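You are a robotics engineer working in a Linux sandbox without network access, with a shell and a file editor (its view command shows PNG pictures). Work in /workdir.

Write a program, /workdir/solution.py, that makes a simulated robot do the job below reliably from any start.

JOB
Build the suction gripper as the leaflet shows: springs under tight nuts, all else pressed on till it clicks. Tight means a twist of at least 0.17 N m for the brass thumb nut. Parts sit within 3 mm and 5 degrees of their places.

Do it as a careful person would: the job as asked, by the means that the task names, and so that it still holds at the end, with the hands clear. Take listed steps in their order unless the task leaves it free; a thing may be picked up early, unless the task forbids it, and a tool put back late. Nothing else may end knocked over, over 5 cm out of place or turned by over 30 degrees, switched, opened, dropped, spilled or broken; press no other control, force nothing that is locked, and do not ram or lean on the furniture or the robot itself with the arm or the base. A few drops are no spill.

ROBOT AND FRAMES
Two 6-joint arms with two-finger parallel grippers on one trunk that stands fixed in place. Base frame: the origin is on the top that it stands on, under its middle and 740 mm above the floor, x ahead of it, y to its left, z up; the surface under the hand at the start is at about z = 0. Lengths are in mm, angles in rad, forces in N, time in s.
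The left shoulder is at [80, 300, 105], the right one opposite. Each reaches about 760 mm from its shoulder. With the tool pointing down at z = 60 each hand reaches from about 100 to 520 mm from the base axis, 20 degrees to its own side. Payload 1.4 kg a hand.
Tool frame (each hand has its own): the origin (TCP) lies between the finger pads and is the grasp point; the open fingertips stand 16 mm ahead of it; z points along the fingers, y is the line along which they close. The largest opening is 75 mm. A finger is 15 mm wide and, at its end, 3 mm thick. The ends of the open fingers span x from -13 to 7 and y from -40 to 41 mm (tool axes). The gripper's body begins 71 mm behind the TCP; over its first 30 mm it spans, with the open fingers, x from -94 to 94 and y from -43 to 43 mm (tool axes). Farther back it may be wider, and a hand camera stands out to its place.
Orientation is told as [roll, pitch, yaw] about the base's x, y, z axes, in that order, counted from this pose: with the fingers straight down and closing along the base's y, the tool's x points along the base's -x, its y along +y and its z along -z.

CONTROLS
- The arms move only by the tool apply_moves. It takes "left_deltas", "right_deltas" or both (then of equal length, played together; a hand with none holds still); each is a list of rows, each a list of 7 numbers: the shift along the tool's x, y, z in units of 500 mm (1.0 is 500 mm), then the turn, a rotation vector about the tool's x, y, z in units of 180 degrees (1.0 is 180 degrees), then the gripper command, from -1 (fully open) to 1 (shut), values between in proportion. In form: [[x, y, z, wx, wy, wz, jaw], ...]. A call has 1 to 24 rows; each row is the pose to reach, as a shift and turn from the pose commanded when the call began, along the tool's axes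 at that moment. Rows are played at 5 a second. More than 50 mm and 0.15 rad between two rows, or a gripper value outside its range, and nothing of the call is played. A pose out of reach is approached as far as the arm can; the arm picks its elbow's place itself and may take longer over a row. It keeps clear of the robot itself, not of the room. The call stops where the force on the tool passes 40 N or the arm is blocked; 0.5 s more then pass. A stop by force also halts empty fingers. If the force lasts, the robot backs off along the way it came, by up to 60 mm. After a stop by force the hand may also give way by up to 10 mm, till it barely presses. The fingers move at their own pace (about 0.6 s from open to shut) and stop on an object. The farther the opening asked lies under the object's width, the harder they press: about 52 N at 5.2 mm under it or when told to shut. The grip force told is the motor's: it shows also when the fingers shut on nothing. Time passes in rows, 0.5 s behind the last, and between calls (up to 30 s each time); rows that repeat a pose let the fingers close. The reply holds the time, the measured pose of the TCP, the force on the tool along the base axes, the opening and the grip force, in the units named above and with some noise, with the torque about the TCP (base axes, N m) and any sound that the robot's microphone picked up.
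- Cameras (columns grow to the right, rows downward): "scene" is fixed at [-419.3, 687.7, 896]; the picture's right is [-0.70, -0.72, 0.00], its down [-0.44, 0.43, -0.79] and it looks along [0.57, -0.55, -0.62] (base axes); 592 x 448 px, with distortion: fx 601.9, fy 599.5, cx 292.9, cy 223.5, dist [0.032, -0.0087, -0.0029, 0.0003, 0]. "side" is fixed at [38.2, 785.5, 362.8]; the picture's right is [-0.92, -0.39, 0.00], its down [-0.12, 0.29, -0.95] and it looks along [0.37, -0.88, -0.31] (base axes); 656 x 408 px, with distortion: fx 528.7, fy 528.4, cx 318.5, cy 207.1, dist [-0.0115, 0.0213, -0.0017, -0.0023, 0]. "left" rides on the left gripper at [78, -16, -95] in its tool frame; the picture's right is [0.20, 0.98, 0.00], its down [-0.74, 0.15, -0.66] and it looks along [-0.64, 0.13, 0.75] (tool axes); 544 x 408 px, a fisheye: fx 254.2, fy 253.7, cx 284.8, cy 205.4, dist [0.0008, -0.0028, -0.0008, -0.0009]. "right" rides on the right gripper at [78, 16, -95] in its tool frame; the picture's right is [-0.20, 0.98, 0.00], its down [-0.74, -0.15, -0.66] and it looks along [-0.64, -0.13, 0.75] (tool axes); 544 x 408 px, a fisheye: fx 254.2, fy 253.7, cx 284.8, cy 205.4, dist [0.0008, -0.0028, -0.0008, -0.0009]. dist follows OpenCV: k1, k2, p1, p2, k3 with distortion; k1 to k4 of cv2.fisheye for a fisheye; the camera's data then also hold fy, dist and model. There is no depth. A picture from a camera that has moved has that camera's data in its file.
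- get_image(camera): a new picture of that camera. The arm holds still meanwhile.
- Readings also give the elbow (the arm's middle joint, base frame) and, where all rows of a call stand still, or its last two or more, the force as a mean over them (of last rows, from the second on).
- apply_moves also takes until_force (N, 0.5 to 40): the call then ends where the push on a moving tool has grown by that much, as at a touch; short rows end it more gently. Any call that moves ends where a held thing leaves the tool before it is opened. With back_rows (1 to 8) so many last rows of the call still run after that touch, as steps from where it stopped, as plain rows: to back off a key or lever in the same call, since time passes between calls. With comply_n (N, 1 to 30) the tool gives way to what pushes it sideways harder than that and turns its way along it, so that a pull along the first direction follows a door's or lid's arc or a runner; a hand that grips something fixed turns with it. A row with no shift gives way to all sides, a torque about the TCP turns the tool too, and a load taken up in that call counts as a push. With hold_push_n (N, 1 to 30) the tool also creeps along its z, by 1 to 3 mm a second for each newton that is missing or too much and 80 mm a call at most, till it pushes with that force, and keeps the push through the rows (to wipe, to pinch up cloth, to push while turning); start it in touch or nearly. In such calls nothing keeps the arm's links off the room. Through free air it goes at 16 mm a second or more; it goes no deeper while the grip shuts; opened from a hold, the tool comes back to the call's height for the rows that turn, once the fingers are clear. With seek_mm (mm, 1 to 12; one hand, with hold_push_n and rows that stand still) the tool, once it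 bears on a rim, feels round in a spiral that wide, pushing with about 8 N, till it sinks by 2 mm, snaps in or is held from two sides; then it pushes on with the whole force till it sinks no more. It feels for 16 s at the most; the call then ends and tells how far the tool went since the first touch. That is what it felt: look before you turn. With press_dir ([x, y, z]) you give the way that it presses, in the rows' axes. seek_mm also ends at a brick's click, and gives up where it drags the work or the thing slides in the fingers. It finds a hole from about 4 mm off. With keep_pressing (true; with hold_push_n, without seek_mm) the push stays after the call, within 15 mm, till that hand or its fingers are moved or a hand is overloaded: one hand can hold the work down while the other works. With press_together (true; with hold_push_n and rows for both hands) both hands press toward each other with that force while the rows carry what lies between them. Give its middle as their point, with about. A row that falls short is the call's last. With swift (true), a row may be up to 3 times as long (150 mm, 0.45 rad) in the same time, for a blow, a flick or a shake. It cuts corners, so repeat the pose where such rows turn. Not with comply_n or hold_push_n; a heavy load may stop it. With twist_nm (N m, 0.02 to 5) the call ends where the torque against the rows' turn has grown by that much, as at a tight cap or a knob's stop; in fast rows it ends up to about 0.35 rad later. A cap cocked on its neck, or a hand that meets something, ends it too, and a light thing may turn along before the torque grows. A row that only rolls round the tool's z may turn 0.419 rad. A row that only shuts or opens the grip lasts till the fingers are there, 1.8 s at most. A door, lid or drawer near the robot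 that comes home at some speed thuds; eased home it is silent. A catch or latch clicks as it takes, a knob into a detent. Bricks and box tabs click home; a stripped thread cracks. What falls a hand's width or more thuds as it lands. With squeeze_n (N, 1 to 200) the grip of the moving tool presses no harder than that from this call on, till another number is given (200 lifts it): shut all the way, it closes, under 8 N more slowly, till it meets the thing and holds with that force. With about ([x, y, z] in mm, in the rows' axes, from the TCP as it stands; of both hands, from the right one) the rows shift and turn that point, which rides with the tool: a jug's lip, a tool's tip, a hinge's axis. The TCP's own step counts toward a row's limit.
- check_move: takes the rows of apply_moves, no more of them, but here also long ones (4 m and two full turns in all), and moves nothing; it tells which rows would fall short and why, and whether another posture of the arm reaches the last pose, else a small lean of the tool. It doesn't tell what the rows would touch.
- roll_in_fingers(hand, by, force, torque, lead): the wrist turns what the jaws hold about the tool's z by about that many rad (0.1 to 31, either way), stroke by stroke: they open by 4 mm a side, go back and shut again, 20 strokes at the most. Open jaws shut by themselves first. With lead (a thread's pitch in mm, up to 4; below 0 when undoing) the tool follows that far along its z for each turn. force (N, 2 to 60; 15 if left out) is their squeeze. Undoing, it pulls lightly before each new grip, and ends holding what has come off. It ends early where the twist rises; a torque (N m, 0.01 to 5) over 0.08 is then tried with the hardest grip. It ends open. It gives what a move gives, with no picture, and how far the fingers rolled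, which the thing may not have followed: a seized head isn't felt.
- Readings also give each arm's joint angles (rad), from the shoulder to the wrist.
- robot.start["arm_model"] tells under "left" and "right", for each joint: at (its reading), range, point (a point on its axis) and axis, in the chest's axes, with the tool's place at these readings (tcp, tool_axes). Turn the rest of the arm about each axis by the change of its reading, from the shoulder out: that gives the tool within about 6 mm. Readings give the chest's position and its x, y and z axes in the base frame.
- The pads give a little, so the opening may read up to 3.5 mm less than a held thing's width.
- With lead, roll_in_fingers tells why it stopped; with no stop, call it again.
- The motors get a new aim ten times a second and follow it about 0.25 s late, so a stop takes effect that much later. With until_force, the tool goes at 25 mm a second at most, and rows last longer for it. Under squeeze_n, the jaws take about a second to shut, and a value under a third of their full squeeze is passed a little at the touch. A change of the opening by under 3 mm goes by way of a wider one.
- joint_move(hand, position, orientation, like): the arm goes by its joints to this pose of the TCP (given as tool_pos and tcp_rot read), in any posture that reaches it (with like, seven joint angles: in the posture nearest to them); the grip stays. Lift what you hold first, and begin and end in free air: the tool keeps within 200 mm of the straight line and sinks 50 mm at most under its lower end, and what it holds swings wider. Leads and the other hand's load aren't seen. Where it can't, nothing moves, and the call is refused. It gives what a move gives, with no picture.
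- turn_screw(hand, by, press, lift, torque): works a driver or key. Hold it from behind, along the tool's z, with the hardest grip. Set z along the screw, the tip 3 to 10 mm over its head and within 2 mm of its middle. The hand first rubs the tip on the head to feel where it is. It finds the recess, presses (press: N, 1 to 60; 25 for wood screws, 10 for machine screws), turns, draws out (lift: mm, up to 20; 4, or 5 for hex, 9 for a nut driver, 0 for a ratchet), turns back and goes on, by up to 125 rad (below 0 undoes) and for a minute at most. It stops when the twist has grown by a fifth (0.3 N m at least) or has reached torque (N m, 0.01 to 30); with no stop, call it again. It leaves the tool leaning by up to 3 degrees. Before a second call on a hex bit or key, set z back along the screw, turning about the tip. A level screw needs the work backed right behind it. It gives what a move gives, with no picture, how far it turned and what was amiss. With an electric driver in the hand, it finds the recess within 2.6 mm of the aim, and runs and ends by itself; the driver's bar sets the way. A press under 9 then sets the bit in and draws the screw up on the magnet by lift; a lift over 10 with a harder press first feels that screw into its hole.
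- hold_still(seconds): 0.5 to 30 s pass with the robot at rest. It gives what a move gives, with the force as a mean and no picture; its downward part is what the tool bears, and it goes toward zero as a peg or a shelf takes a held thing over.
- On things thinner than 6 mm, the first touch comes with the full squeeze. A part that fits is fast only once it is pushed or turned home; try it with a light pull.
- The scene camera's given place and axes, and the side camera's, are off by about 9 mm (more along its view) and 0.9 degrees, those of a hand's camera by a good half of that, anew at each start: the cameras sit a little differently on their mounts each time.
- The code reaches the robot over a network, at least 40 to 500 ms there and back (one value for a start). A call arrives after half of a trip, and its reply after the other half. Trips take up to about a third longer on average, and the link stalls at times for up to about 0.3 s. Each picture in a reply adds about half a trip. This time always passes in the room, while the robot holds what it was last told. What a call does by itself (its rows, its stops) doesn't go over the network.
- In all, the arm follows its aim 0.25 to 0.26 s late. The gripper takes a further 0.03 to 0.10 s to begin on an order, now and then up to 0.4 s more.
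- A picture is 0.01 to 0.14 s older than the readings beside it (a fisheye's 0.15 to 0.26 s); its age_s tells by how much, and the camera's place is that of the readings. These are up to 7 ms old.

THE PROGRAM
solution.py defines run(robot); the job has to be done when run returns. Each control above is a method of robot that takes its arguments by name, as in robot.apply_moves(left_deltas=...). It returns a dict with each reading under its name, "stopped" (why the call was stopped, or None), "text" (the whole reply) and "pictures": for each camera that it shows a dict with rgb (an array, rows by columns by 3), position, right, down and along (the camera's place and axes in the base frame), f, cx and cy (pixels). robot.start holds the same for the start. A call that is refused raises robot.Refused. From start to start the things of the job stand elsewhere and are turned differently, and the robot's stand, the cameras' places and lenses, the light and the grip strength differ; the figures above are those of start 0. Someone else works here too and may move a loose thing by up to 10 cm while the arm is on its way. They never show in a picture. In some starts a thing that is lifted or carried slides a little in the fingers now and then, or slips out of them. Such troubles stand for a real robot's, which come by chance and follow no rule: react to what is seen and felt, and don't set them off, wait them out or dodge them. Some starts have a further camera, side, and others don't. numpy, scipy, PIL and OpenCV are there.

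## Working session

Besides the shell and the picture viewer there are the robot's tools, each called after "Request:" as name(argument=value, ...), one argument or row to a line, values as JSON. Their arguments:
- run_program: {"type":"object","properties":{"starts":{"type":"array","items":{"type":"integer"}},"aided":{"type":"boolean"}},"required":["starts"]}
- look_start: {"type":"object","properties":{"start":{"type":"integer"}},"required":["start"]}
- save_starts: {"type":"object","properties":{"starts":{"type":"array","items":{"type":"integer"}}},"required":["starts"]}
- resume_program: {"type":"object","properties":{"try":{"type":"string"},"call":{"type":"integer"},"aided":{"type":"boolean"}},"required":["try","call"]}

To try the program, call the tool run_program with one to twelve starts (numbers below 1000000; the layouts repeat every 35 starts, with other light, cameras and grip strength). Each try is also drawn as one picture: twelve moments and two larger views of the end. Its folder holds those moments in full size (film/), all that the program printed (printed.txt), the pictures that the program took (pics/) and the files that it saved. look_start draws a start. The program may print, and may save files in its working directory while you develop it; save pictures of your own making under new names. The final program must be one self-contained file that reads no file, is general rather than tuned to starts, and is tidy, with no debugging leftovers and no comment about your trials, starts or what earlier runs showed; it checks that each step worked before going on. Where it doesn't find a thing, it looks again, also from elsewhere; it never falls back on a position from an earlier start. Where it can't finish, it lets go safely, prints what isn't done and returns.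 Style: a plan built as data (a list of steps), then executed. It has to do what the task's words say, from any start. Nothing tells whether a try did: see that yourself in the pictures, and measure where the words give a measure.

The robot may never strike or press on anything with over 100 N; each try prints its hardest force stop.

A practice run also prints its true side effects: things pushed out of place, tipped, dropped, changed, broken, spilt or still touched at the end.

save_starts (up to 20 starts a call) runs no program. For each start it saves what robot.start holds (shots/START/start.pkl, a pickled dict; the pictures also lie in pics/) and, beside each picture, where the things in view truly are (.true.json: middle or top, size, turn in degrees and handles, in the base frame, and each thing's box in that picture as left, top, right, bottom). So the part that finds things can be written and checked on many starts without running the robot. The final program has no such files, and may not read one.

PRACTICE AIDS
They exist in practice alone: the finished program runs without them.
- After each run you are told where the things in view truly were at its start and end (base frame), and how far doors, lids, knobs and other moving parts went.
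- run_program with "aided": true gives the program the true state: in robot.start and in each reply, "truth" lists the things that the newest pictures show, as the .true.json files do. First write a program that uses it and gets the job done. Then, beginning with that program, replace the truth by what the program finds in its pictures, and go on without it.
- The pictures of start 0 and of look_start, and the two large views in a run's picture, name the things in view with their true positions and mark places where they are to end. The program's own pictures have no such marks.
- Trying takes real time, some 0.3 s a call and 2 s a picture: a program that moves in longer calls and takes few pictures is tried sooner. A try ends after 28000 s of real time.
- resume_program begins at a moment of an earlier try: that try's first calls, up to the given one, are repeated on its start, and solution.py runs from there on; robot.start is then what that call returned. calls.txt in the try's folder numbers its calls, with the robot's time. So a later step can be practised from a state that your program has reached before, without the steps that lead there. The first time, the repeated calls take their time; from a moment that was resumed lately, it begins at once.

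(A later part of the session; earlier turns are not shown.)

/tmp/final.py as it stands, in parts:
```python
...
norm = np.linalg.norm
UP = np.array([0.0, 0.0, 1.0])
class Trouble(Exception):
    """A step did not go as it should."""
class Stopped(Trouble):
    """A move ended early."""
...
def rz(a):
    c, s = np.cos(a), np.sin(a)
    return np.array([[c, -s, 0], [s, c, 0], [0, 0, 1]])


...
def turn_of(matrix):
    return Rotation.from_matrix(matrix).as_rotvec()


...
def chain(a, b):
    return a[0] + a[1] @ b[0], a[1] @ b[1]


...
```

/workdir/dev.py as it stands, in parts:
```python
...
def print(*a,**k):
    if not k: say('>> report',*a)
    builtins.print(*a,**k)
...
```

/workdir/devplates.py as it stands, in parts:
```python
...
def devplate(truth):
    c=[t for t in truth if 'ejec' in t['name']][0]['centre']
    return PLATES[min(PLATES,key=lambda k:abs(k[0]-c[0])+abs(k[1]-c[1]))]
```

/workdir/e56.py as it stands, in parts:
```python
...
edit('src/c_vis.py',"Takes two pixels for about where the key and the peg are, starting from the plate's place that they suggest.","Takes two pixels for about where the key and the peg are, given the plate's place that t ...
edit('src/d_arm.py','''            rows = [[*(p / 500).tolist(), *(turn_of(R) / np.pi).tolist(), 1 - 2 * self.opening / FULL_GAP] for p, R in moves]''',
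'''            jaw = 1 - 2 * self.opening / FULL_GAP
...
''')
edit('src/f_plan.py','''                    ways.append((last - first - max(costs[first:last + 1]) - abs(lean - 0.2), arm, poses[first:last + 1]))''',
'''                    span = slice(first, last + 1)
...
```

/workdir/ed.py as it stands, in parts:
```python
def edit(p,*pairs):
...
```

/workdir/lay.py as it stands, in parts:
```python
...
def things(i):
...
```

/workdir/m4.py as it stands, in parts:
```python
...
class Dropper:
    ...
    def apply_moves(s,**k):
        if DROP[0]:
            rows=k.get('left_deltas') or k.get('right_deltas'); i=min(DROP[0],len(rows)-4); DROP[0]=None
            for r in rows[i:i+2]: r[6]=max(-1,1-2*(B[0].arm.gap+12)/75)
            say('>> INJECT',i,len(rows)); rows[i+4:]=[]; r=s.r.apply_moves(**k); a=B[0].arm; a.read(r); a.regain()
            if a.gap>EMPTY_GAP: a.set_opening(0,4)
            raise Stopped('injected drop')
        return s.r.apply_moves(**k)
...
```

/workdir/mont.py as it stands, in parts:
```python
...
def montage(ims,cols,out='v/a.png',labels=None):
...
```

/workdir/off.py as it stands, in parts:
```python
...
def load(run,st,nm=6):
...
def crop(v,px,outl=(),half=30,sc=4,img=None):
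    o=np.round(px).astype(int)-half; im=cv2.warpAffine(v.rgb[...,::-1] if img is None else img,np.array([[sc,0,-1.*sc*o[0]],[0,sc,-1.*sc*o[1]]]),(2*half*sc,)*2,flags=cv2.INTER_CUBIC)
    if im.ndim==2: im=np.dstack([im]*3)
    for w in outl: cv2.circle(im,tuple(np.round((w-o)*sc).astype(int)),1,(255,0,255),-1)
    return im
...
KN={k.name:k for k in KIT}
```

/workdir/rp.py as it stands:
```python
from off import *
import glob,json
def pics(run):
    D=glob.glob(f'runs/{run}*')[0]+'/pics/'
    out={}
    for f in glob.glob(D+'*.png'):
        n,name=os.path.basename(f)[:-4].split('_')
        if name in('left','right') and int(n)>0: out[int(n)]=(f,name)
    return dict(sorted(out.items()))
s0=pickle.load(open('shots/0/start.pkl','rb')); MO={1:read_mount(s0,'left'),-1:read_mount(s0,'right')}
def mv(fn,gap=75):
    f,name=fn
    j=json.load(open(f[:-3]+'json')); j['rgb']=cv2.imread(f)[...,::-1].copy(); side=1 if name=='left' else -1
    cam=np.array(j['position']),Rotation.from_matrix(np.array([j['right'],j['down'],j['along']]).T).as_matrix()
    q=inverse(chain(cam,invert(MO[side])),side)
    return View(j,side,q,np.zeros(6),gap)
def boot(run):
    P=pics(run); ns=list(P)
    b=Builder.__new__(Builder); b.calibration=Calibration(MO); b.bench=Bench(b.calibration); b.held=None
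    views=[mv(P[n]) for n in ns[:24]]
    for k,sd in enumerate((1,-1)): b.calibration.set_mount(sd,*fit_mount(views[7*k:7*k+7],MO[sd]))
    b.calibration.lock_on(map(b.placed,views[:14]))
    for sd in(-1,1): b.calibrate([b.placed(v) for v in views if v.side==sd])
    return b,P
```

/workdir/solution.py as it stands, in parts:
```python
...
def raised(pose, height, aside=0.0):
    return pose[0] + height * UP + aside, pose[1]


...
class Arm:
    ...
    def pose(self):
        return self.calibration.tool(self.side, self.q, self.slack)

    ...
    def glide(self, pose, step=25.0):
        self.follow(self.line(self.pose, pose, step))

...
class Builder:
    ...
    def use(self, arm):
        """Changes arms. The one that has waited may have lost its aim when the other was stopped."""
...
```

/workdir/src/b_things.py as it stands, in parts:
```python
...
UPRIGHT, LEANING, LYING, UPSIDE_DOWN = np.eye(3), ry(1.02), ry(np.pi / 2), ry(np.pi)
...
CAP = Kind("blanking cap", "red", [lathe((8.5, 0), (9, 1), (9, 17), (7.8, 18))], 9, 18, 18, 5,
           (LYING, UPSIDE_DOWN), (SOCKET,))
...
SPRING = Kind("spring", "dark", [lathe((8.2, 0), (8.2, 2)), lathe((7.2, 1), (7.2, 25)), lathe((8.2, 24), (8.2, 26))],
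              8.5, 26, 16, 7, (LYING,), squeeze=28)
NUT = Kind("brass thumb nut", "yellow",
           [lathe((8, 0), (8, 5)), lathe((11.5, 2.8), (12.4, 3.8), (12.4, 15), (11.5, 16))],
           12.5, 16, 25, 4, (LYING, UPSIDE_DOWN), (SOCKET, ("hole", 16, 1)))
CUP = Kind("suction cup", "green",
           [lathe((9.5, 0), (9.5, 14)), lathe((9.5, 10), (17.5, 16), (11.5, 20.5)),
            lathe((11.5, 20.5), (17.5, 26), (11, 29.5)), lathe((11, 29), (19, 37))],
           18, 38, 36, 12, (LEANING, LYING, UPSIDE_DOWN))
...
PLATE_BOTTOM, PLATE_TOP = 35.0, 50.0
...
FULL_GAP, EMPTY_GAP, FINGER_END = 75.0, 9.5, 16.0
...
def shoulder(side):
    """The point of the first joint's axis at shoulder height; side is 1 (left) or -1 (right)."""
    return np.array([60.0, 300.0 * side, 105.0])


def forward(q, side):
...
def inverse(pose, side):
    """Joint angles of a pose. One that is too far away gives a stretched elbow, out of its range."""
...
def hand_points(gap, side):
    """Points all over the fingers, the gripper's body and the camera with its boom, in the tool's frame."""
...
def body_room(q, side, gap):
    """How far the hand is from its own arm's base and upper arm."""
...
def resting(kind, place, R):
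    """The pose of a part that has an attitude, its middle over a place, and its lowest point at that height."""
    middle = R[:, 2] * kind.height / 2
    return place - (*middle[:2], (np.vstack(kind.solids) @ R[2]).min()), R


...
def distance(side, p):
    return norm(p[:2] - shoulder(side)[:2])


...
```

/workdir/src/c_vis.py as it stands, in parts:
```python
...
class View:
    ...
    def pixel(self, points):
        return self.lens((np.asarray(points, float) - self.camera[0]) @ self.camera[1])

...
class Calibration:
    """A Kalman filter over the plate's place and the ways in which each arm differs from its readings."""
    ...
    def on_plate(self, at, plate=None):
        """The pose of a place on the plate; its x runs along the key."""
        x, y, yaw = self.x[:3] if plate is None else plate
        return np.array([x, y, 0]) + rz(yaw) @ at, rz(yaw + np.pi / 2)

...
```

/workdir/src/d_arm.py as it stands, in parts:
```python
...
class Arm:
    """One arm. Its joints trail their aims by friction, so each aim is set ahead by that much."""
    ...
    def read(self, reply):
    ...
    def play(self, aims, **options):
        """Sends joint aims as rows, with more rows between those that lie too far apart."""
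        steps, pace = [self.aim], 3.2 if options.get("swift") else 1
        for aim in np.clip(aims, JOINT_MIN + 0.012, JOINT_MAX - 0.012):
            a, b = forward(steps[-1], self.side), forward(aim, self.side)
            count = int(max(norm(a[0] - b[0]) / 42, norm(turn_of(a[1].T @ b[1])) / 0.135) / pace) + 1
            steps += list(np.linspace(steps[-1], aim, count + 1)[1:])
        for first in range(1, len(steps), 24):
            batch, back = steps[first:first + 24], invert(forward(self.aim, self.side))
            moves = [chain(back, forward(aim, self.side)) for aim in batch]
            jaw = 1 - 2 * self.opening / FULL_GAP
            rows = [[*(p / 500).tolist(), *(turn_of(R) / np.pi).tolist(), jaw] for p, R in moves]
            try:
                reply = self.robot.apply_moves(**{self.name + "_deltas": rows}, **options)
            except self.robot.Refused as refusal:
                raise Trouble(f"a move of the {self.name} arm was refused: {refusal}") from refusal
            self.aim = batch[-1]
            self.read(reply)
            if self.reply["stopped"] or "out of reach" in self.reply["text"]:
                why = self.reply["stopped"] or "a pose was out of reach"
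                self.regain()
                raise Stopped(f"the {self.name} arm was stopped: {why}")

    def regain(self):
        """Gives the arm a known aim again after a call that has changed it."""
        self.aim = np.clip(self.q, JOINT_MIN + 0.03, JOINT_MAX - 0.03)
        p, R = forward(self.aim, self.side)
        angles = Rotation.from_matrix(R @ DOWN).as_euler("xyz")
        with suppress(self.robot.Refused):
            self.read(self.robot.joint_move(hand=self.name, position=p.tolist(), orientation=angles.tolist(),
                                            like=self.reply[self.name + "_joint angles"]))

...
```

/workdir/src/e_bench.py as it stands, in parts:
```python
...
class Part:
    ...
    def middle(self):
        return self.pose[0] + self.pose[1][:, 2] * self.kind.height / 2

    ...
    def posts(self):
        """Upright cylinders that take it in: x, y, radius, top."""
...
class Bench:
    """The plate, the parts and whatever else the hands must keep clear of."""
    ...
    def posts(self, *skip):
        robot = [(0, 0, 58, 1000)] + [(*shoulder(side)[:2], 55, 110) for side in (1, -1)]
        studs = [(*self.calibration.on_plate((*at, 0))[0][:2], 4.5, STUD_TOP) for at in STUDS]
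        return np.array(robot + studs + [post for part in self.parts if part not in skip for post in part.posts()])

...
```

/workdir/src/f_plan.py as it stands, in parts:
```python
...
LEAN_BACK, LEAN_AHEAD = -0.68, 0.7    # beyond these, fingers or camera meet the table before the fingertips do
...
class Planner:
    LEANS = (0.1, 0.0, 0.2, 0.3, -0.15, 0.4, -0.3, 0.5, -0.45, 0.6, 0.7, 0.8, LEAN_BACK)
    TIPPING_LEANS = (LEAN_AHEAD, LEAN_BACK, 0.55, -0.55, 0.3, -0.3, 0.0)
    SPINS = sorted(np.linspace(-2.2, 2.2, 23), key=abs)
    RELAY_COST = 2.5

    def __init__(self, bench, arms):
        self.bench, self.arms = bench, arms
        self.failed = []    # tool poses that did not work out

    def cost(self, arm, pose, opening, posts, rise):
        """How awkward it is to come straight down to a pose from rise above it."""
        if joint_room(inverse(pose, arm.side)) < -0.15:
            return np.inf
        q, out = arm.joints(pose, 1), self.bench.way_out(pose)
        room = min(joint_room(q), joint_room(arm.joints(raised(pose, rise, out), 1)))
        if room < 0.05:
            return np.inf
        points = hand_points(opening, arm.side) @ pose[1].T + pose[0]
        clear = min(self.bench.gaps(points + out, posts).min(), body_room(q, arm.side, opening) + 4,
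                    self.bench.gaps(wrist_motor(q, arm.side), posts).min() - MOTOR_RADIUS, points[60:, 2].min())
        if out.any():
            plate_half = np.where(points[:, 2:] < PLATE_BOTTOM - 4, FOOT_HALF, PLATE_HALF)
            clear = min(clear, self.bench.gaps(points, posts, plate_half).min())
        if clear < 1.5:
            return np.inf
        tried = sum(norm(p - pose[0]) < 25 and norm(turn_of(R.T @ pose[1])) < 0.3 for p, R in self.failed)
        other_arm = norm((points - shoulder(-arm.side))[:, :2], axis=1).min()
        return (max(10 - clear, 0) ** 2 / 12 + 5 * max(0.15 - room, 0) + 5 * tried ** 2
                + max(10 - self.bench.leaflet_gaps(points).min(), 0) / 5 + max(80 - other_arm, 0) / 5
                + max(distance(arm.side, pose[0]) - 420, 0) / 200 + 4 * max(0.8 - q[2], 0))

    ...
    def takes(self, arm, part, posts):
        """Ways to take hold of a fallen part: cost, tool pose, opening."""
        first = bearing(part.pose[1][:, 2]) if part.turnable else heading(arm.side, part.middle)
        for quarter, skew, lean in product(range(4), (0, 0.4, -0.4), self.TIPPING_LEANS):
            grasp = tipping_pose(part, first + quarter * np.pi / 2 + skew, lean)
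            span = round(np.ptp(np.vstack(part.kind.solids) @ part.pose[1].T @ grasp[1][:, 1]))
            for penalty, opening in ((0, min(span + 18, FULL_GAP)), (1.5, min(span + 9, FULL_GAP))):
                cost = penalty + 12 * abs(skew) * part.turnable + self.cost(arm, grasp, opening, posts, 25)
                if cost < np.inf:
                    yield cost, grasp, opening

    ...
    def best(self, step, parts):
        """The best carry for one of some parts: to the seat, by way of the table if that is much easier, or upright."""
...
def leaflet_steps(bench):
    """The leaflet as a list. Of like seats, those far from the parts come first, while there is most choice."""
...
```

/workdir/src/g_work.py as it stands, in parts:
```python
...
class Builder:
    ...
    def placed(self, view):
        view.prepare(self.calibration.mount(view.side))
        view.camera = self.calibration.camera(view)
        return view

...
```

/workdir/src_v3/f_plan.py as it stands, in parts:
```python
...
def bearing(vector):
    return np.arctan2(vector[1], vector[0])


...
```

Request:
resume_program(
  try="038_start201",
  call=111,
)

```text
start 201: the program ran to its end; ended at 272 s after 42 calls; force stops 0; side effects: none; picture: runs/040_start201/film.png
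truly, at the start (base frame, mm): spring middle [546.0, -31.0, 13.0], turned -99.0 degrees; spring middle [314.0, 222.0, 13.0], turned -113.0 degrees; spring middle [284.0, 275.0, 13.0], turned 28.0 degrees; spring middle [392.0, 385.0, 13.0], turned -77.0 degrees; vacuum ejector middle [133.0, 170.0, 16.0], turned 103.0 degrees; silencer middle [488.0, 329.0, 13.0], turned -151.0 degrees; box probe middle [441.0, 216.0, 26.0], turned -176.0 degrees; blanking cap middle [212.0, -203.0, 9.0], turned 54.0 degrees; blanking cap middle [528.0, 72.0, 9.0], turned -68.0 degrees; brass thumb nut middle [373.0, 218.0, 8.0], turned 170.0 degrees; suction cup middle [547.0, -116.0, 19.0], turned 80.0 degrees; brass thumb nut middle [185.0, 328.0, 8.0], turned 139.0 degrees; suction cup middle [455.0, 80.0, 19.0], turned 122.0 degrees; brass thumb nut middle [226.0, 40.0, 8.0], turned -93.0 degrees; suction cup middle [165.0, -70.0, 19.0], turned 130.0 degrees; brass thumb nut middle [442.0, 465.0, 8.0], turned -23.0 degrees
truly, at the end (base frame, mm): spring middle [546.0, -31.0, 13.0], turned -99.0 degrees; spring middle [314.0, 222.0, 13.0], turned -113.0 degrees; spring middle [284.0, 275.0, 13.0], turned 28.0 degrees; spring middle [392.0, 385.0, 13.0], turned -77.0 degrees; vacuum ejector middle [133.0, 168.0, 16.0], turned 104.0 degrees; silencer middle [488.0, 329.0, 13.0], turned -151.0 degrees; box probe middle [441.0, 216.0, 26.0], turned -176.0 degrees; blanking cap middle [390.0, 50.0, 59.0], turned 90.0 degrees; blanking cap middle [290.0, 50.0, 59.0], turned -89.0 degrees; brass thumb nut middle [373.0, 218.0, 8.0], turned 170.0 degrees; suction cup middle [547.0, -116.0, 19.0], turned 80.0 degrees; brass thumb nut middle [185.0, 328.0, 8.0], turned 139.0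 degrees; suction cup middle [455.0, 80.0, 19.0], turned 122.0 degrees; brass thumb nut middle [226.0, 40.0, 8.0], turned -93.0 degrees; suction cup middle [165.0, -70.0, 19.0], turned 130.0 degrees; brass thumb nut middle [442.0, 465.0, 8.0], turned -23.0 degrees
-1.0 0.9 0.6 k16 d57 z164 wm70 mast98 t's body
-0.9 2.0 0.4 k16 d59 z149 wm85 mast174 t's body
-1.5 2.3 0.3 k0 d167 z140 wm168 mast24 t's body
-1.0 0.7 0.4 k14 d76 z119 wm65 mast108 t's body
-1.6 2.7 0.5 k0 d180 z134 wm176 mast7 t's body
-1.2 2.6 0.1 k14 d43 z117 wm38 mast147 ther arm
-0.8 1.4 0.3 k15 d51 z145 wm78 mast133 ther arm
-1.2 2.3 0.4 k18 d41 z168 wm58 mast156 ther arm
-1.6 2.3 0.6 k14 d73 z176 wm94 mast101 t's body
-1.7 2.9 0.6 k0 d187 z163 wm175 mast4 t's body
-1.1 0.3 0.5 k15 d68 z130 wm42 mast125 t's body
-1.4 1.6 0.3 k16 d47 z158 wm36 mast78 t's body
-1.7 2.3 0.4 k0 d173 z133 wm173 mast5 t's body
-1.3 1.1 0.6 k8 d123 z163 wm147 mast24 t's body
-1.4 0.4 0.5 k0 d187 z135 wm172 mast13 t's body
-1.6 0.6 0.4 k0 d173 z139 wm168 mast9 t's body
-0.7 1.9 0.6 k17 d58 z156 wm105 mast179 t's body
-1.0 1.8 0.5 k15 d74 z145 wm99 mast132 t's body
-1.6 2.0 0.2 k0 d156 z142 wm145 mast10 t's body
-1.2 1.1 0.3 k14 d56 z161 wm59 mast76 t's body
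-1.3 0.1 0.5 k13 d84 z126 wm56 mast101 t's body
-1.7 2.5 0.6 k0 d184 z150 wm194 mast2 t's body
-1.3 0.2 0.4 k12 d92 z101 wm62 mast101 t's body
-1.0 1.8 0.6 k15 d82 z146 wm112 mast137 t's body
-0.7 1.3 0.5 k17 d47 z155 wm75 mast134 ther arm
-0.9 0.7 0.4 k16 d61 z120 wm50 mast127 t's body
-1.5 2.6 0.3 k14 d58 z151 wm52 mast117 t's body
-0.7 1.8 0.4 k17 d37 z166 wm78 mast171 t's body
-1.6 2.7 0.2 k0 d177 z124 wm157 mast5 t's body
-0.7 0.7 0.5 k17 d52 z106 wm44 mast143 ther arm
-1.3 1.1 0.3 k12 d74 z122 wm78 mast61 t's body
-1.5 2.2 0.5 k15 d62 z174 wm79 mast107 t's body
-0.7 1.1 0.6 k18 d44 z157 wm59 mast132 ther arm
-1.1 2.4 0.5 k19 d47 z159 wm79 mast169 t's body
-1.1 1.1 0.3 k13 d63 z135 wm70 mast86 t's body
-0.8 1.2 0.4 k15 d61 z124 wm75 mast125 t's body
-1.0 1.3 0.5 k14 d72 z145 wm100 mast88 t's body
-1.3 0.7 0.6 k0 d183 z136 wm191 mast11 t's body
-1.7 2.3 0.4 k0 d176 z159 wm183 mast3 t's body
-1.4 2.4 0.4 k15 d52 z159 wm62 mast122 t's body
```

```bash
cd /workdir && cp sol_038.py solution.py
```

```text
(no output)
```

```bash
cd /workdir && cat > t62.py <<'EOF'
from rp import *
b,P=boot('038_start199'); bench=b.bench
ns=list(P); tgt=np.array([581,-679,9.]); ims=[]; c=[]
for n in ns[28:]:
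    j=json.load(open(P[n][0][:-3]+'json')); c.append((round(norm(np.array(j['position'])-tgt)),n))
print([(n,d) for d,n in c[:60]])
for d,n in sorted(c[:45])[:6]:
    v=b.placed(mv(P[n])); ims.append(crop(v,v.pixel(tgt),half=30,sc=4))
montage(ims,6)
EOF
timeout 200 python3 t62.py; sed -n '1,58p' src/b_things.py | grep -n "CAP\|NUT\|SPRING\|SILENCER\|class Kind" -A2 | head -50
```

```text
[(95, 253), (99, 237), (103, 230), (113, 298), (116, 340), (118, 350), (121, 328), (123, 271), (127, 263), (130, 299), (132, 312), (135, 313), (137, 288), (142, 254), (144, 310), (147, 344), (149, 343), (151, 310), (155, 265), (157, 302), (160, 312), (162, 309), (164, 285), (169, 251), (171, 311), (173, 342), (176, 343), (178, 309), (181, 263), (184, 303), (186, 313), (188, 312), (190, 286), (195, 257), (197, 307), (199, 342), (202, 343), (204, 310), (207, 262), (210, 302), (212, 315), (214, 310), (216, 283), (221, 256), (223, 312), (225, 344), (227, 342), (230, 310), (233, 261), (235, 302), (237, 312), (240, 314), (242, 282), (246, 254), (248, 310), (251, 345), (253, 343), (255, 307), (258, 263), (260, 302)]
4:class Kind:
5-    """A sort of thing. Its origin is the middle of its underside."""
6-    name: str
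--
27:CAP = Kind("blanking cap", "red", [lathe((8.5, 0), (9, 1), (9, 17), (7.8, 18))], 9, 18, 18, 5,
28-           (LYING, UPSIDE_DOWN), (SOCKET,))
29-EJECTOR = Kind("vacuum ejector", "blue", [block(50, 24, 0, 24, 1)], 28, 32, 24, 7,
--
31:SILENCER = Kind("silencer", "yellow", [lathe((8.3, 0), (9, 1), (9, 25), (8, 26))], 9, 26, 18, 7,
32-                (LYING, UPSIDE_DOWN), (SOCKET,), squeeze=21)
33-PROBE = Kind("box probe", "yellow", [lathe((11, 0), (12, 1), (12, 13)), lathe((9, 12), (9, 48.5), (5.5, 52))],
--
35:SPRING = Kind("spring", "dark", [lathe((8.2, 0), (8.2, 2)), lathe((7.2, 1), (7.2, 25)), lathe((8.2, 24), (8.2, 26))],
36-              8.5, 26, 16, 7, (LYING,), squeeze=28)
37:NUT = Kind("brass thumb nut", "yellow",
38-           [lathe((8, 0), (8, 5)), lathe((11.5, 2.8), (12.4, 3.8), (12.4, 15), (11.5, 16))],
39-           12.5, 16, 25, 4, (LYING, UPSIDE_DOWN), (SOCKET, ("hole", 16, 1)))
--
44:KIT = {CAP: 2, EJECTOR: 1, SILENCER: 1, PROBE: 1, SPRING: 4, NUT: 4, CUP: 4}
45-
46-PLATE_HALF, FOOT_HALF = np.array([68.0, 108.0]), np.array([60.0, 75.0])
--
50:SPRING_TOP = PLATE_TOP + SPRING.height
51-THREAD_LENGTH, THREAD_PITCH, TIGHT = 7.5, 1.25, 0.17
52-STUDS = ((45, 85), (45, -85), (-45, 85), (-45, -85))
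```

View /workdir/v/a.png

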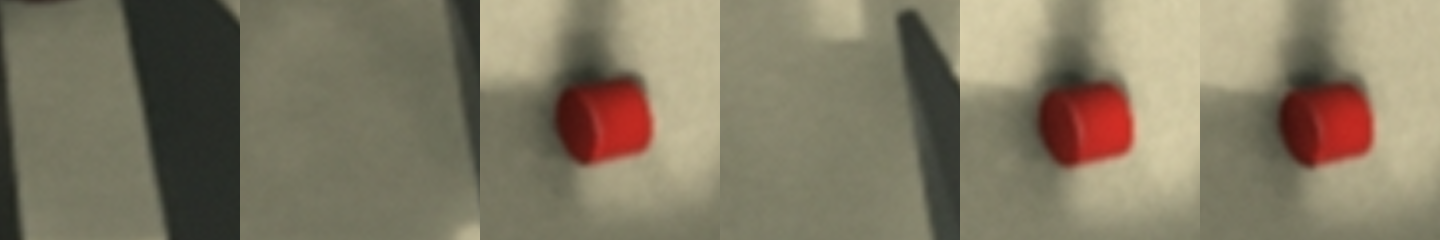

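```bash
cd /workdir && cp -r src src_038 && cat > e1.py <<'EOF'
from ed import edit
edit('src/f_plan.py','+ max(80 - other_arm, 0) / 5','+ max(105 - other_arm, 0) / 2')
edit('src/f_plan.py','''        """Ways to take hold of a fallen part: cost, tool pose, opening."""
''','''        """Ways to take hold of a fallen part, at full stretch if it has rolled far: cost, tool pose, opening."""
        far = distance(arm.side, part.middle) > 600
        leans, rise = (self.STRETCHED_LEANS, 0) if far else (self.TIPPING_LEANS, 25)
''')
edit('src/f_plan.py','product(range(4), (0, 0.4, -0.4), self.TIPPING_LEANS):','product(range(4), (0, 0.4, -0.4), leans):')
edit('src/f_plan.py','* part.turnable + self.cost(arm, grasp, opening, posts, 25)','* part.turnable + self.cost(arm, grasp, opening, posts, rise)')
edit('src/f_plan.py','''    SPINS = sorted(''','''    STRETCHED_LEANS = (0.55, LEAN_AHEAD, 0.76, 0.81, 0.86)
    SPINS = sorted(''')
edit('src/d_arm.py',('''            moves = [chain(back, forward(aim, self.side)) for aim in batch]
''','''    def regain(self):'''),'''            reply = self.send([chain(back, forward(aim, self.side)) for aim in batch], **options)
            self.aim = batch[-1]
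            self.read(reply)
            if reply["stopped"] or "out of reach" in reply["text"]:
                if "would meet" in reply["text"]:
                    self.back_away()
                self.regain()
                raise Stopped(f"the {self.name} arm was stopped: {reply['stopped'] or 'a pose was out of reach'}")

    def send(self, moves, **options):
        """Plays poses that are counted from the present aim, and returns the reply."""
        jaw = 1 - 2 * self.opening / FULL_GAP
        rows = [[*(p / 500).tolist(), *(turn_of(R) / np.pi).tolist(), jaw] for p, R in moves]
        try:
            return self.robot.apply_moves(**{self.name + "_deltas": rows}, **options)
        except self.robot.Refused as refusal:
            raise Trouble(f"a move of the {self.name} arm was refused: {refusal}") from refusal

    def back_away(self):
        """Takes the hand up and away from the mast or the arm's base that it has come too close to."""
        p, R = forward(self.q, self.side)
        post = min((0 * UP, shoulder(1), shoulder(-1)), key=lambda post: norm((p - post)[:2]))
        away = R.T @ rz(bearing(p - post))
        self.read(self.send([(away @ shift, UPRIGHT) for shift in ((8, 0, 12), (14, 0, 35), (25, 0, 45))]))

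''')
edit('src/d_arm.py','''self.robot.joint_move(hand=self.name, position=p.tolist(), orientation=angles.tolist(),
                                            like''','''self.robot.joint_move(hand=self.name, position=p.tolist(), orientation=angles.tolist(),
                                            like''')
EOF
python3 e1.py; sed -n '/def play/,/def follow/p' src/d_arm.py; grep -h "ther arm" runs/*/out.txt | head -2 | cut -c1-300
cat > t63.py <<'EOF'
from rp import *
import sys
if len(sys.argv)>1 and sys.argv[1]=='old': exec(open('src_038/f_plan.py').read())
class A:
    def __init__(s,side,cal): s.side=side; s.calibration=cal; s.slack=0.; s.name=side
    joints=Arm.joints
for st in range(35):
    T=[t for t in lay.things(st) if t['name'] in KN]
    near=[t for t in T if min(distance(s,np.array(t['centre'])) for s in(1,-1))<215]
    if not near: continue
    cal=Calibration(MO); cal.x[:2]=devplates.devplate(T); bench=Bench(cal)
    def mk(t): return Part(KN[t['name']],(np.array([*t['centre'][:2],0.]),rz(np.radians(t['yaw']))))
    bench.parts=[mk(t) for t in T]; pl=Planner(bench,[A(1,cal),A(-1,cal)])
    for t,part in zip(T,bench.parts):
        if t not in near: continue
        step=[s for s in leaflet_steps(bench) if s.kind is part.kind][0]
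        c=pl.best(step,[part])
        if not c: print(st,part.kind.name[:6],part.middle[:2],'NONE'); continue
        pts=hand_points(c.opening,c.arm.side)@c.grasp[1].T+c.grasp[0]; o=norm((pts-shoulder(-c.arm.side))[:,:2],axis=1).min()
        br=body_room(inverse(c.grasp,c.arm.side),c.arm.side,c.opening)
        if o<125 or br<12 or c.cost>7: print(st,part.kind.name[:6],part.middle[:2],c.arm.side,c.final,'cost %.1f other %.0f own %.0f lean %.2f open %d'%(c.cost,o,br,np.arcsin(-c.grasp[1][2,0]),c.opening),flush=True)
EOF
(timeout 100 python3 t63.py old > o_old.txt 2>&1 &) ; timeout 100 python3 t63.py > o_new.txt 2>&1; sleep 1; echo OLD; cat o_old.txt; echo NEW; cat o_new.txt
```

```text
    def play(self, aims, **options):
        """Sends joint aims as rows, with more rows between those that lie too far apart."""
        steps, pace = [self.aim], 3.2 if options.get("swift") else 1
        for aim in np.clip(aims, JOINT_MIN + 0.012, JOINT_MAX - 0.012):
            a, b = forward(steps[-1], self.side), forward(aim, self.side)
            count = int(max(norm(a[0] - b[0]) / 42, norm(turn_of(a[1].T @ b[1])) / 0.135) / pace) + 1
            steps += list(np.linspace(steps[-1], aim, count + 1)[1:])
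        for first in range(1, len(steps), 24):
            batch, back = steps[first:first + 24], invert(forward(self.aim, self.side))
            reply = self.send([chain(back, forward(aim, self.side)) for aim in batch], **options)
            self.aim = batch[-1]
            self.read(reply)
            if reply["stopped"] or "out of reach" in reply["text"]:
                if "would meet" in reply["text"]:
                    self.back_away()
                self.regain()
                raise Stopped(f"the {self.name} arm was stopped: {reply['stopped'] or 'a pose was out of reach'}")

    def send(self, moves, **options):
        """Plays poses that are counted from the present aim, and returns the reply."""
        jaw = 1 - 2 * self.opening / FULL_GAP
        rows = [[*(p / 500).tolist(), *(turn_of(R) / np.pi).tolist(), jaw] for p, R in moves]
        try:
            return self.robot.apply_moves(**{self.name + "_deltas": rows}, **options)
        except self.robot.Refused as refusal:
            raise Trouble(f"a move of the {self.name} arm was refused: {refusal}") from refusal

    def back_away(self):
        """Takes the hand up and away from the mast or the arm's base that it has come too close to."""
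        p, R = forward(self.q, self.side)
        post = min((0 * UP, shoulder(1), shoulder(-1)), key=lambda post: norm((p - post)[:2]))
        away = R.T @ rz(bearing(p - post))
        self.read(self.send([(away @ shift, UPRIGHT) for shift in ((8, 0, 12), (14, 0, 35), (25, 0, 45))]))

    def regain(self):
        """Gives the arm a known aim again after a call that has changed it."""
        self.aim = np.clip(self.q, JOINT_MIN + 0.03, JOINT_MAX - 0.03)
        p, R = forward(self.aim, self.side)
        angles = Rotation.from_matrix(R @ DOWN).as_euler("xyz")
        with suppress(self.robot.Refused):
            self.read(self.robot.joint_move(hand=self.name, position=p.tolist(), orientation=angles.tolist(),
                                            like=self.reply[self.name + "_joint angles"]))

    def follow(self, path, rest=1, load=None, **options):
   before regain l 346.2 p [ 126.8 -207.2  123.1] lag [  10  -56  214 -157  -11  -13] F [-0.9  2.5 -1.2] M [-0.02, -0.02, 0.06] gap 38.3 0.1  ['left hand out of reach, approached as far as the arm can: row 14 (row 14: the arm would meet the other arm; short by 32.0 mm and 0.035 rad)']
   before regain l 1055.3 p [ 119.6 -197.9   37. ] lag [ -7  44   0 -37   3 -13] F [-0.2 -1.7  1.5] M [0.04, 0.0, 0.0] gap 56.2 0.3  ['left hand out of reach, approached as far as the arm can: row 1 (row 1: the arm would meet the other arm; short by 23.0 mm and 0.052 rad)', 'stops so far: 1']
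OLD
0 blanki [ 213. -235.] -1 True cost 0.2 other 504 own 6 lean 0.10 open 38
2 silenc [196. 284.] 1 True cost 0.2 other 502 own 5 lean 0.20 open 38
3 spring [183. 350.] 1 True cost 0.9 other 582 own 5 lean 0.30 open 36
3 blanki [ 239. -281.] -1 True cost 0.7 other 521 own 9 lean 0.20 open 38
3 suctio [ 212. -207.] 1 True cost 1.4 other 122 own 179 lean 0.40 open 56
5 blanki [ 218. -354.] -1 True cost 0.2 other 567 own 7 lean 0.10 open 38
6 spring [269. 276.] 1 True cost 0.6 other 540 own 9 lean 0.30 open 36
6 brass  [195. 430.] 1 True cost 0.6 other 609 own 10 lean 0.30 open 45
6 suctio [ 165. -114.] 1 True cost 0.0 other 122 own 149 lean 0.10 open 56
7 suctio [  92. -133.] -1 True cost 0.1 other 346 own 3 lean 0.20 open 56
7 suctio [ 140. -413.] -1 True cost 0.2 other 605 own 9 lean 0.20 open 56
8 spring [ 242. -239.] -1 True cost 0.9 other 498 own 11 lean 0.40 open 36
8 suctio [ 160. -439.] -1 True cost 0.0 other 636 own 10 lean 0.10 open 56
9 vacuum [185. 418.] 1 True cost 0.3 other 628 own 4 lean -0.00 open 44
9 silenc [182. 225.] 1 True cost 0.1 other 486 own 10 lean 0.10 open 38
10 box pr [ 234. -202.] -1 True cost 0.2 other 475 own 4 lean 0.20 open 38
12 blanki [ 205. -386.] -1 True cost 0.2 other 590 own 8 lean 0.10 open 38
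12 brass  [142. 129.] -1 True cost 0.1 other 94 own 151 lean 0.10 open 45
13 spring [197. 212.] -1 True cost 1.2 other 107 own 122 lean 0.30 open 36
13 blanki [ 124. -215.] -1 True cost 1.0 other 471 own 5 lean -0.15 open 38
14 brass  [188. 222.] 1 True cost 0.7 other 476 own 10 lean 0.30 open 45
14 brass  [201. 286.] 1 True cost 0.9 other 524 own 7 lean 0.30 open 45
15 spring [212. 179.] -1 True cost 0.9 other 122 own 131 lean 0.30 open 36
15 silenc [ 86. 109.] -1 True cost 0.0 other 109 own 150 lean 0.10 open 38
16 brass  [263. 353.] 1 True cost 0.6 other 576 own 8 lean 0.30 open 45
17 silenc [138. 187.] -1 True cost 0.5 other 86 own 123 lean 0.20 open 38
22 suctio [ 146. -421.] -1 True cost 0.7 other 598 own 12 lean 0.30 open 56
23 suctio [ 145. -488.] -1 True cost 0.1 other 670 own 9 lean 0.20 open 56
26 vacuum [133. 170.] -1 True cost 1.0 other 80 own 184 lean 0.30 open 44
26 blanki [ 212. -203.] -1 True cost 0.7 other 474 own 9 lean 0.20 open 38
26 brass  [185. 328.] 1 True cost 2.0 other 527 own 1 lean 0.30 open 45
31 suctio [ 118. -206.] -1 False cost 2.9 other 456 own 8 lean -0.15 open 56
32 blanki [ 190. -445.] -1 True cost 0.1 other 649 own 9 lean 0.10 open 38
32 brass  [246. 280.] 1 True cost 2.2 other 511 own 6 lean 0.50 open 45
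32 brass  [174. 207.] -1 True cost 0.9 other 84 own 149 lean 0.30 open 45
33 silenc [264. 289.] 1 True cost 0.1 other 566 own 6 lean 0.20 open 38
NEW
0 blanki [ 213. -235.] -1 True cost 0.2 other 504 own 6 lean 0.10 open 38
2 silenc [196. 284.] 1 True cost 0.2 other 502 own 5 lean 0.20 open 38
3 spring [183. 350.] 1 True cost 0.9 other 582 own 5 lean 0.30 open 36
3 blanki [ 239. -281.] -1 True cost 0.7 other 521 own 9 lean 0.20 open 38
3 suctio [ 212. -207.] 1 True cost 1.4 other 122 own 179 lean 0.40 open 56
5 blanki [ 218. -354.] -1 True cost 0.2 other 567 own 7 lean 0.10 open 38
6 spring [269. 276.] 1 True cost 0.6 other 540 own 9 lean 0.30 open 36
6 brass  [195. 430.] 1 True cost 0.6 other 609 own 10 lean 0.30 open 45
6 suctio [ 165. -114.] 1 True cost 0.0 other 122 own 149 lean 0.10 open 56
7 suctio [  92. -133.] -1 True cost 0.1 other 346 own 3 lean 0.20 open 56
7 suctio [ 140. -413.] -1 True cost 0.2 other 605 own 9 lean 0.20 open 56
8 spring [ 242. -239.] -1 True cost 0.9 other 498 own 11 lean 0.40 open 36
8 suctio [ 160. -439.] -1 True cost 0.0 other 636 own 10 lean 0.10 open 56
9 vacuum [185. 418.] 1 True cost 0.3 other 628 own 4 lean -0.00 open 44
9 silenc [182. 225.] 1 True cost 0.1 other 486 own 10 lean 0.10 open 38
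10 box pr [ 234. -202.] -1 True cost 0.2 other 475 own 4 lean 0.20 open 38
12 blanki [ 205. -386.] -1 True cost 0.2 other 590 own 8 lean 0.10 open 38
12 brass  [142. 129.] -1 True cost 0.1 other 116 own 163 lean 0.10 open 45
13 spring [197. 212.] -1 True cost 1.2 other 107 own 122 lean 0.30 open 36
13 blanki [ 124. -215.] -1 True cost 1.0 other 471 own 5 lean -0.15 open 38
14 brass  [188. 222.] 1 True cost 0.7 other 476 own 10 lean 0.30 open 45
14 brass  [201. 286.] 1 True cost 0.9 other 524 own 7 lean 0.30 open 45
15 spring [212. 179.] -1 True cost 0.9 other 122 own 131 lean 0.30 open 36
15 silenc [ 86. 109.] -1 True cost 0.0 other 109 own 150 lean 0.10 open 38
16 brass  [263. 353.] 1 True cost 0.6 other 576 own 8 lean 0.30 open 45
17 silenc [138. 187.] 1 True cost 0.8 other 435 own 6 lean 0.20 open 38
22 suctio [ 146. -421.] -1 True cost 0.7 other 598 own 12 lean 0.30 open 56
23 suctio [ 145. -488.] -1 True cost 0.1 other 670 own 9 lean 0.20 open 56
26 vacuum [133. 170.] -1 True cost 3.1 other 114 own 222 lean 0.60 open 44
26 blanki [ 212. -203.] -1 True cost 0.7 other 474 own 9 lean 0.20 open 38
26 brass  [185. 328.] 1 True cost 2.0 other 527 own 1 lean 0.30 open 45
31 suctio [ 118. -206.] -1 False cost 2.9 other 456 own 8 lean -0.15 open 56
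32 blanki [ 190. -445.] -1 True cost 0.1 other 649 own 9 lean 0.10 open 38
32 brass  [246. 280.] 1 True cost 2.2 other 511 own 6 lean 0.50 open 45
32 brass  [174. 207.] -1 True cost 2.2 other 105 own 157 lean 0.50 open 45
33 silenc [264. 289.] 1 True cost 0.1 other 566 own 6 lean 0.20 open 38
```

```bash
cd /workdir && cat > t64.py <<'EOF'
from rp import *
class A:
    def __init__(s,side,cal): s.side=side; s.calibration=cal; s.slack=0.; s.name=side
    joints=Arm.joints
cal=Calibration(MO); cal.x[:2]=(290,-100); bench=Bench(cal); arms=[A(1,cal),A(-1,cal)]; pl=Planner(bench,arms)
if sys.argv[1]=='far':
  for kind in (CAP,SPRING,NUT,CUP):
    row=[]
    for d in (595,605,630,645,660,670,680):
        n=0
        for yaw in np.arange(4)*np.pi/8:
            part=Part(kind,resting(kind,shoulder(-1)*(1,1,0)+rz(-0.63)@(d,0,0),rz(yaw)@kind.falls[0])); bench.parts=[part]
            n+=any(True for _ in pl.takes(arms[1],part,bench.posts(part)))
        row.append((d,n))
    print(kind.name,row,flush=True)
  for R in (rz(np.radians(61))@LYING,rz(np.radians(241))@LYING,rz(np.radians(151))@LYING,UPSIDE_DOWN):
    part=Part(CAP,resting(CAP,np.array([581,-679,0.]),R)); bench.parts=[part]; t=time.time()
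    c=pl.best(leaflet_steps(bench)[0],[part]); print(c and (c.cost,c.grasp[0],np.arcsin(-c.grasp[1][2,0]),c.opening,c.goal[0],c.goal[1][:,2]),time.time()-t)
else:
  print(PLATE_BOTTOM,PLATE_TOP)
  for kind in (NUT,):
    for at in ((72.5,63),(72.5,0),(76,63),(80,30),(-72.5,63),(-72.5,0),(0,98),(30,98),(0,-98),(0,112)):
        row=[]
        for yaw in np.arange(8)*np.pi/8:
            part=Part(kind,resting(kind,cal.on_plate((*at,0))[0],rz(yaw)@LYING))
            bench.parts=[part]+[Part(s.kind,cal.on_plate(s.seat),s.seat,True) for s in leaflet_steps(bench)[:9]]
            row.append(sum(1 for a in arms for _ in pl.takes(a,part,bench.posts(part))))
        print(kind.name,at,row,flush=True)
EOF
(timeout 100 python3 t64.py far > o1.txt 2>&1 &) ; timeout 100 python3 t64.py edge > o2.txt 2>&1; sleep 2; cat o1.txt o2.txt; grep -n "report" runs/037_start7/out.txt | tail -22 | cut -c1-160; tail -5 runs/037_start7/out.txt | cut -c1-400
```

```text
blanking cap [(595, 4), (605, 4), (630, 4), (645, 4), (660, 4), (670, 4), (680, 0)]
spring [(595, 4), (605, 4), (630, 4), (645, 4), (660, 4), (670, 4), (680, 0)]
brass thumb nut [(595, 4), (605, 4), (630, 4), (645, 4), (660, 4), (670, 4), (680, 0)]
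suction cup [(595, 4), (605, 4), (630, 4), (645, 4), (660, 4), (670, 4), (680, 4)]
(np.float64(13.27001637896144), array([ 574.57, -675.44,   16.73]), np.float64(0.76), 36, array([ 406.54, -486.19,    8.98]), array([-0.73,  0.69,  0.  ])) 0.1424088478088379
(np.float64(13.27001637896144), array([ 574.57, -675.44,   16.73]), np.float64(0.76), 36, array([ 408.79, -481.93,    8.98]), array([-0.98,  0.21,  0.  ])) 0.1419081687927246
(np.float64(3.1003475588912366), array([ 574.57, -675.44,   16.73]), np.float64(0.76), 36, array([ 400.41, -478.9 ,    1.11]), array([-0.05, -0.12,  0.99])) 0.13734650611877441
(np.float64(15.115358582499464), array([ 575.06, -674.68,   16.73]), np.float64(0.76), 36, array([ 346.66, -474.06,   11.13]), array([-0.74, -0.66, -0.13])) 0.14542627334594727
35.0 50.0
brass thumb nut (72.5, 63) [0, 0, 0, 0, 0, 0, 0, 0]
brass thumb nut (72.5, 0) [0, 0, 0, 0, 0, 0, 0, 0]
brass thumb nut (76, 63) [2, 2, 0, 2, 2, 2, 0, 2]
brass thumb nut (80, 30) [1, 0, 3, 2, 2, 0, 2, 1]
brass thumb nut (-72.5, 63) [0, 4, 0, 0, 0, 4, 0, 0]
brass thumb nut (-72.5, 0) [4, 4, 0, 8, 4, 4, 0, 8]
brass thumb nut (0, 98) [0, 0, 0, 0, 0, 0, 0, 0]
brass thumb nut (30, 98) [0, 0, 0, 0, 0, 0, 0, 0]
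brass thumb nut (0, -98) [0, 0, 0, 0, 0, 0, 0, 0]
brass thumb nut (0, 112) [1, 0, 1, 1, 1, 0, 2, 3]
717:>> report Trying again, as the right arm was stopped: stopped in row 10 (right hand): the held thing left the tool; the commanded pose is now the measured o
936:>> report Trying again, as the nut is not on its stud.
1215:>> report Trying again, as injected drop.
1244:>> report Trying again, as no brass thumb nut within reach.
1274:>> report Trying again, as no brass thumb nut within reach.
1301:>> report Trying again, as no brass thumb nut within reach.
1328:>> report Trying again, as no brass thumb nut within reach.
1355:>> report Trying again, as no brass thumb nut within reach.
1382:>> report Trying again, as no brass thumb nut within reach.
1409:>> report Trying again, as no brass thumb nut within reach.
1436:>> report Trying again, as no brass thumb nut within reach.
1463:>> report Trying again, as no brass thumb nut within reach.
1490:>> report Trying again, as no brass thumb nut within reach.
1517:>> report Trying again, as no brass thumb nut within reach.
1544:>> report Trying again, as no brass thumb nut within reach.
1571:>> report Trying again, as no brass thumb nut within reach.
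1574:>> report Giving up, as the brass thumb nut at (45, 85) on the plate would not go on.
1575:>> report Not done: the brass thumb nut at (45, 85) on the plate.
1576:>> report Not done: the suction cup at (45, 85) on the plate.
1577:>> report Not done: the suction cup at (-45, 85) on the plate.
1578:>> report Not done: the suction cup at (45, -85) on the plate.
1579:>> report Not done: the suction cup at (-45, -85) on the plate.
>> report Not done: the suction cup at (-45, 85) on the plate.
>> report Not done: the suction cup at (45, -85) on the plate.
>> report Not done: the suction cup at (-45, -85) on the plate.
   follow32 r 3000.5 p [ 250.2 -459.6  175.4] lag [-10  13 -24  16 -18   7] F [-0.8  1.4 -2. ] M [-0.04, 0.01, 0.04] gap 74.9 0.1  
END 3275s cpu 100
```

```bash
cd /workdir && cat src/*.py > solution.py; cat >> solution.py <<'EOF'


def run(robot):
    robot.start=dict(robot.start); robot.start["pictures"]={}
    for n in ("left","right"):
        r=robot.get_image(camera=n); robot.start["pictures"][n]=r["pictures"][n]
    b=Builder(robot); arm=b.arm=b.arms[1]; arm.opening=70
    for k in range(2):
        try:
            arm.glide(raised(arm.pose,-3-25*k,np.array([-10,25+30*k,0])),6); print("no stop")
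        except Trouble as t: print(t)
        print(arm.pose[0].round(), (arm.aim-arm.q).round(3), arm.reply["t"], arm.reply["stopped"], "out of reach" in arm.reply["text"])
    b.rise(); print("risen",arm.pose[0].round()); b.use(None); print(arm.pose[0].round())
EOF
```

```text
(no output)
```

Request:
resume_program(
  try="038_start201",
  call=111,
)

```text
start 201: the program ran to its end; ended at 272 s after 11 calls; force stops 0; side effects: none; picture: runs/041_start201/film.png
truly, at the start (base frame, mm): spring middle [546.0, -31.0, 13.0], turned -99.0 degrees; spring middle [314.0, 222.0, 13.0], turned -113.0 degrees; spring middle [284.0, 275.0, 13.0], turned 28.0 degrees; spring middle [392.0, 385.0, 13.0], turned -77.0 degrees; vacuum ejector middle [133.0, 170.0, 16.0], turned 103.0 degrees; silencer middle [488.0, 329.0, 13.0], turned -151.0 degrees; box probe middle [441.0, 216.0, 26.0], turned -176.0 degrees; blanking cap middle [212.0, -203.0, 9.0], turned 54.0 degrees; blanking cap middle [528.0, 72.0, 9.0], turned -68.0 degrees; brass thumb nut middle [373.0, 218.0, 8.0], turned 170.0 degrees; suction cup middle [547.0, -116.0, 19.0], turned 80.0 degrees; brass thumb nut middle [185.0, 328.0, 8.0], turned 139.0 degrees; suction cup middle [455.0, 80.0, 19.0], turned 122.0 degrees; brass thumb nut middle [226.0, 40.0, 8.0], turned -93.0 degrees; suction cup middle [165.0, -70.0, 19.0], turned 130.0 degrees; brass thumb nut middle [442.0, 465.0, 8.0], turned -23.0 degrees
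truly, at the end (base frame, mm): spring middle [546.0, -31.0, 13.0], turned -99.0 degrees; spring middle [314.0, 222.0, 13.0], turned -113.0 degrees; spring middle [284.0, 275.0, 13.0], turned 28.0 degrees; spring middle [392.0, 385.0, 13.0], turned -77.0 degrees; vacuum ejector middle [133.0, 170.0, 16.0], turned 103.0 degrees; silencer middle [488.0, 329.0, 13.0], turned -151.0 degrees; box probe middle [441.0, 216.0, 26.0], turned -176.0 degrees; blanking cap middle [390.0, 50.0, 59.0], turned 90.0 degrees; blanking cap middle [290.0, 50.0, 59.0], turned -89.0 degrees; brass thumb nut middle [373.0, 218.0, 8.0], turned 170.0 degrees; suction cup middle [547.0, -116.0, 19.0], turned 80.0 degrees; brass thumb nut middle [185.0, 328.0, 8.0], turned 139.0 degrees; suction cup middle [455.0, 80.0, 19.0], turned 122.0 degrees; brass thumb nut middle [226.0, 40.0, 8.0], turned -93.0 degrees; suction cup middle [165.0, -70.0, 19.0], turned 130.0 degrees; brass thumb nut middle [442.0, 465.0, 8.0], turned -23.0 degrees
the right arm was stopped: a pose was out of reach
[127. 169.  93.] [-0.002 -0.001  0.001 -0.003 -0.002 -0.   ] 257.0 None False
the right arm was stopped: a pose was out of reach
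[128. 208. 109.] [-0.002 -0.001 -0.004  0.005 -0.    -0.002] 262.7 None False
risen [127. 207. 148.]
[ 252. -461.  174.]
```

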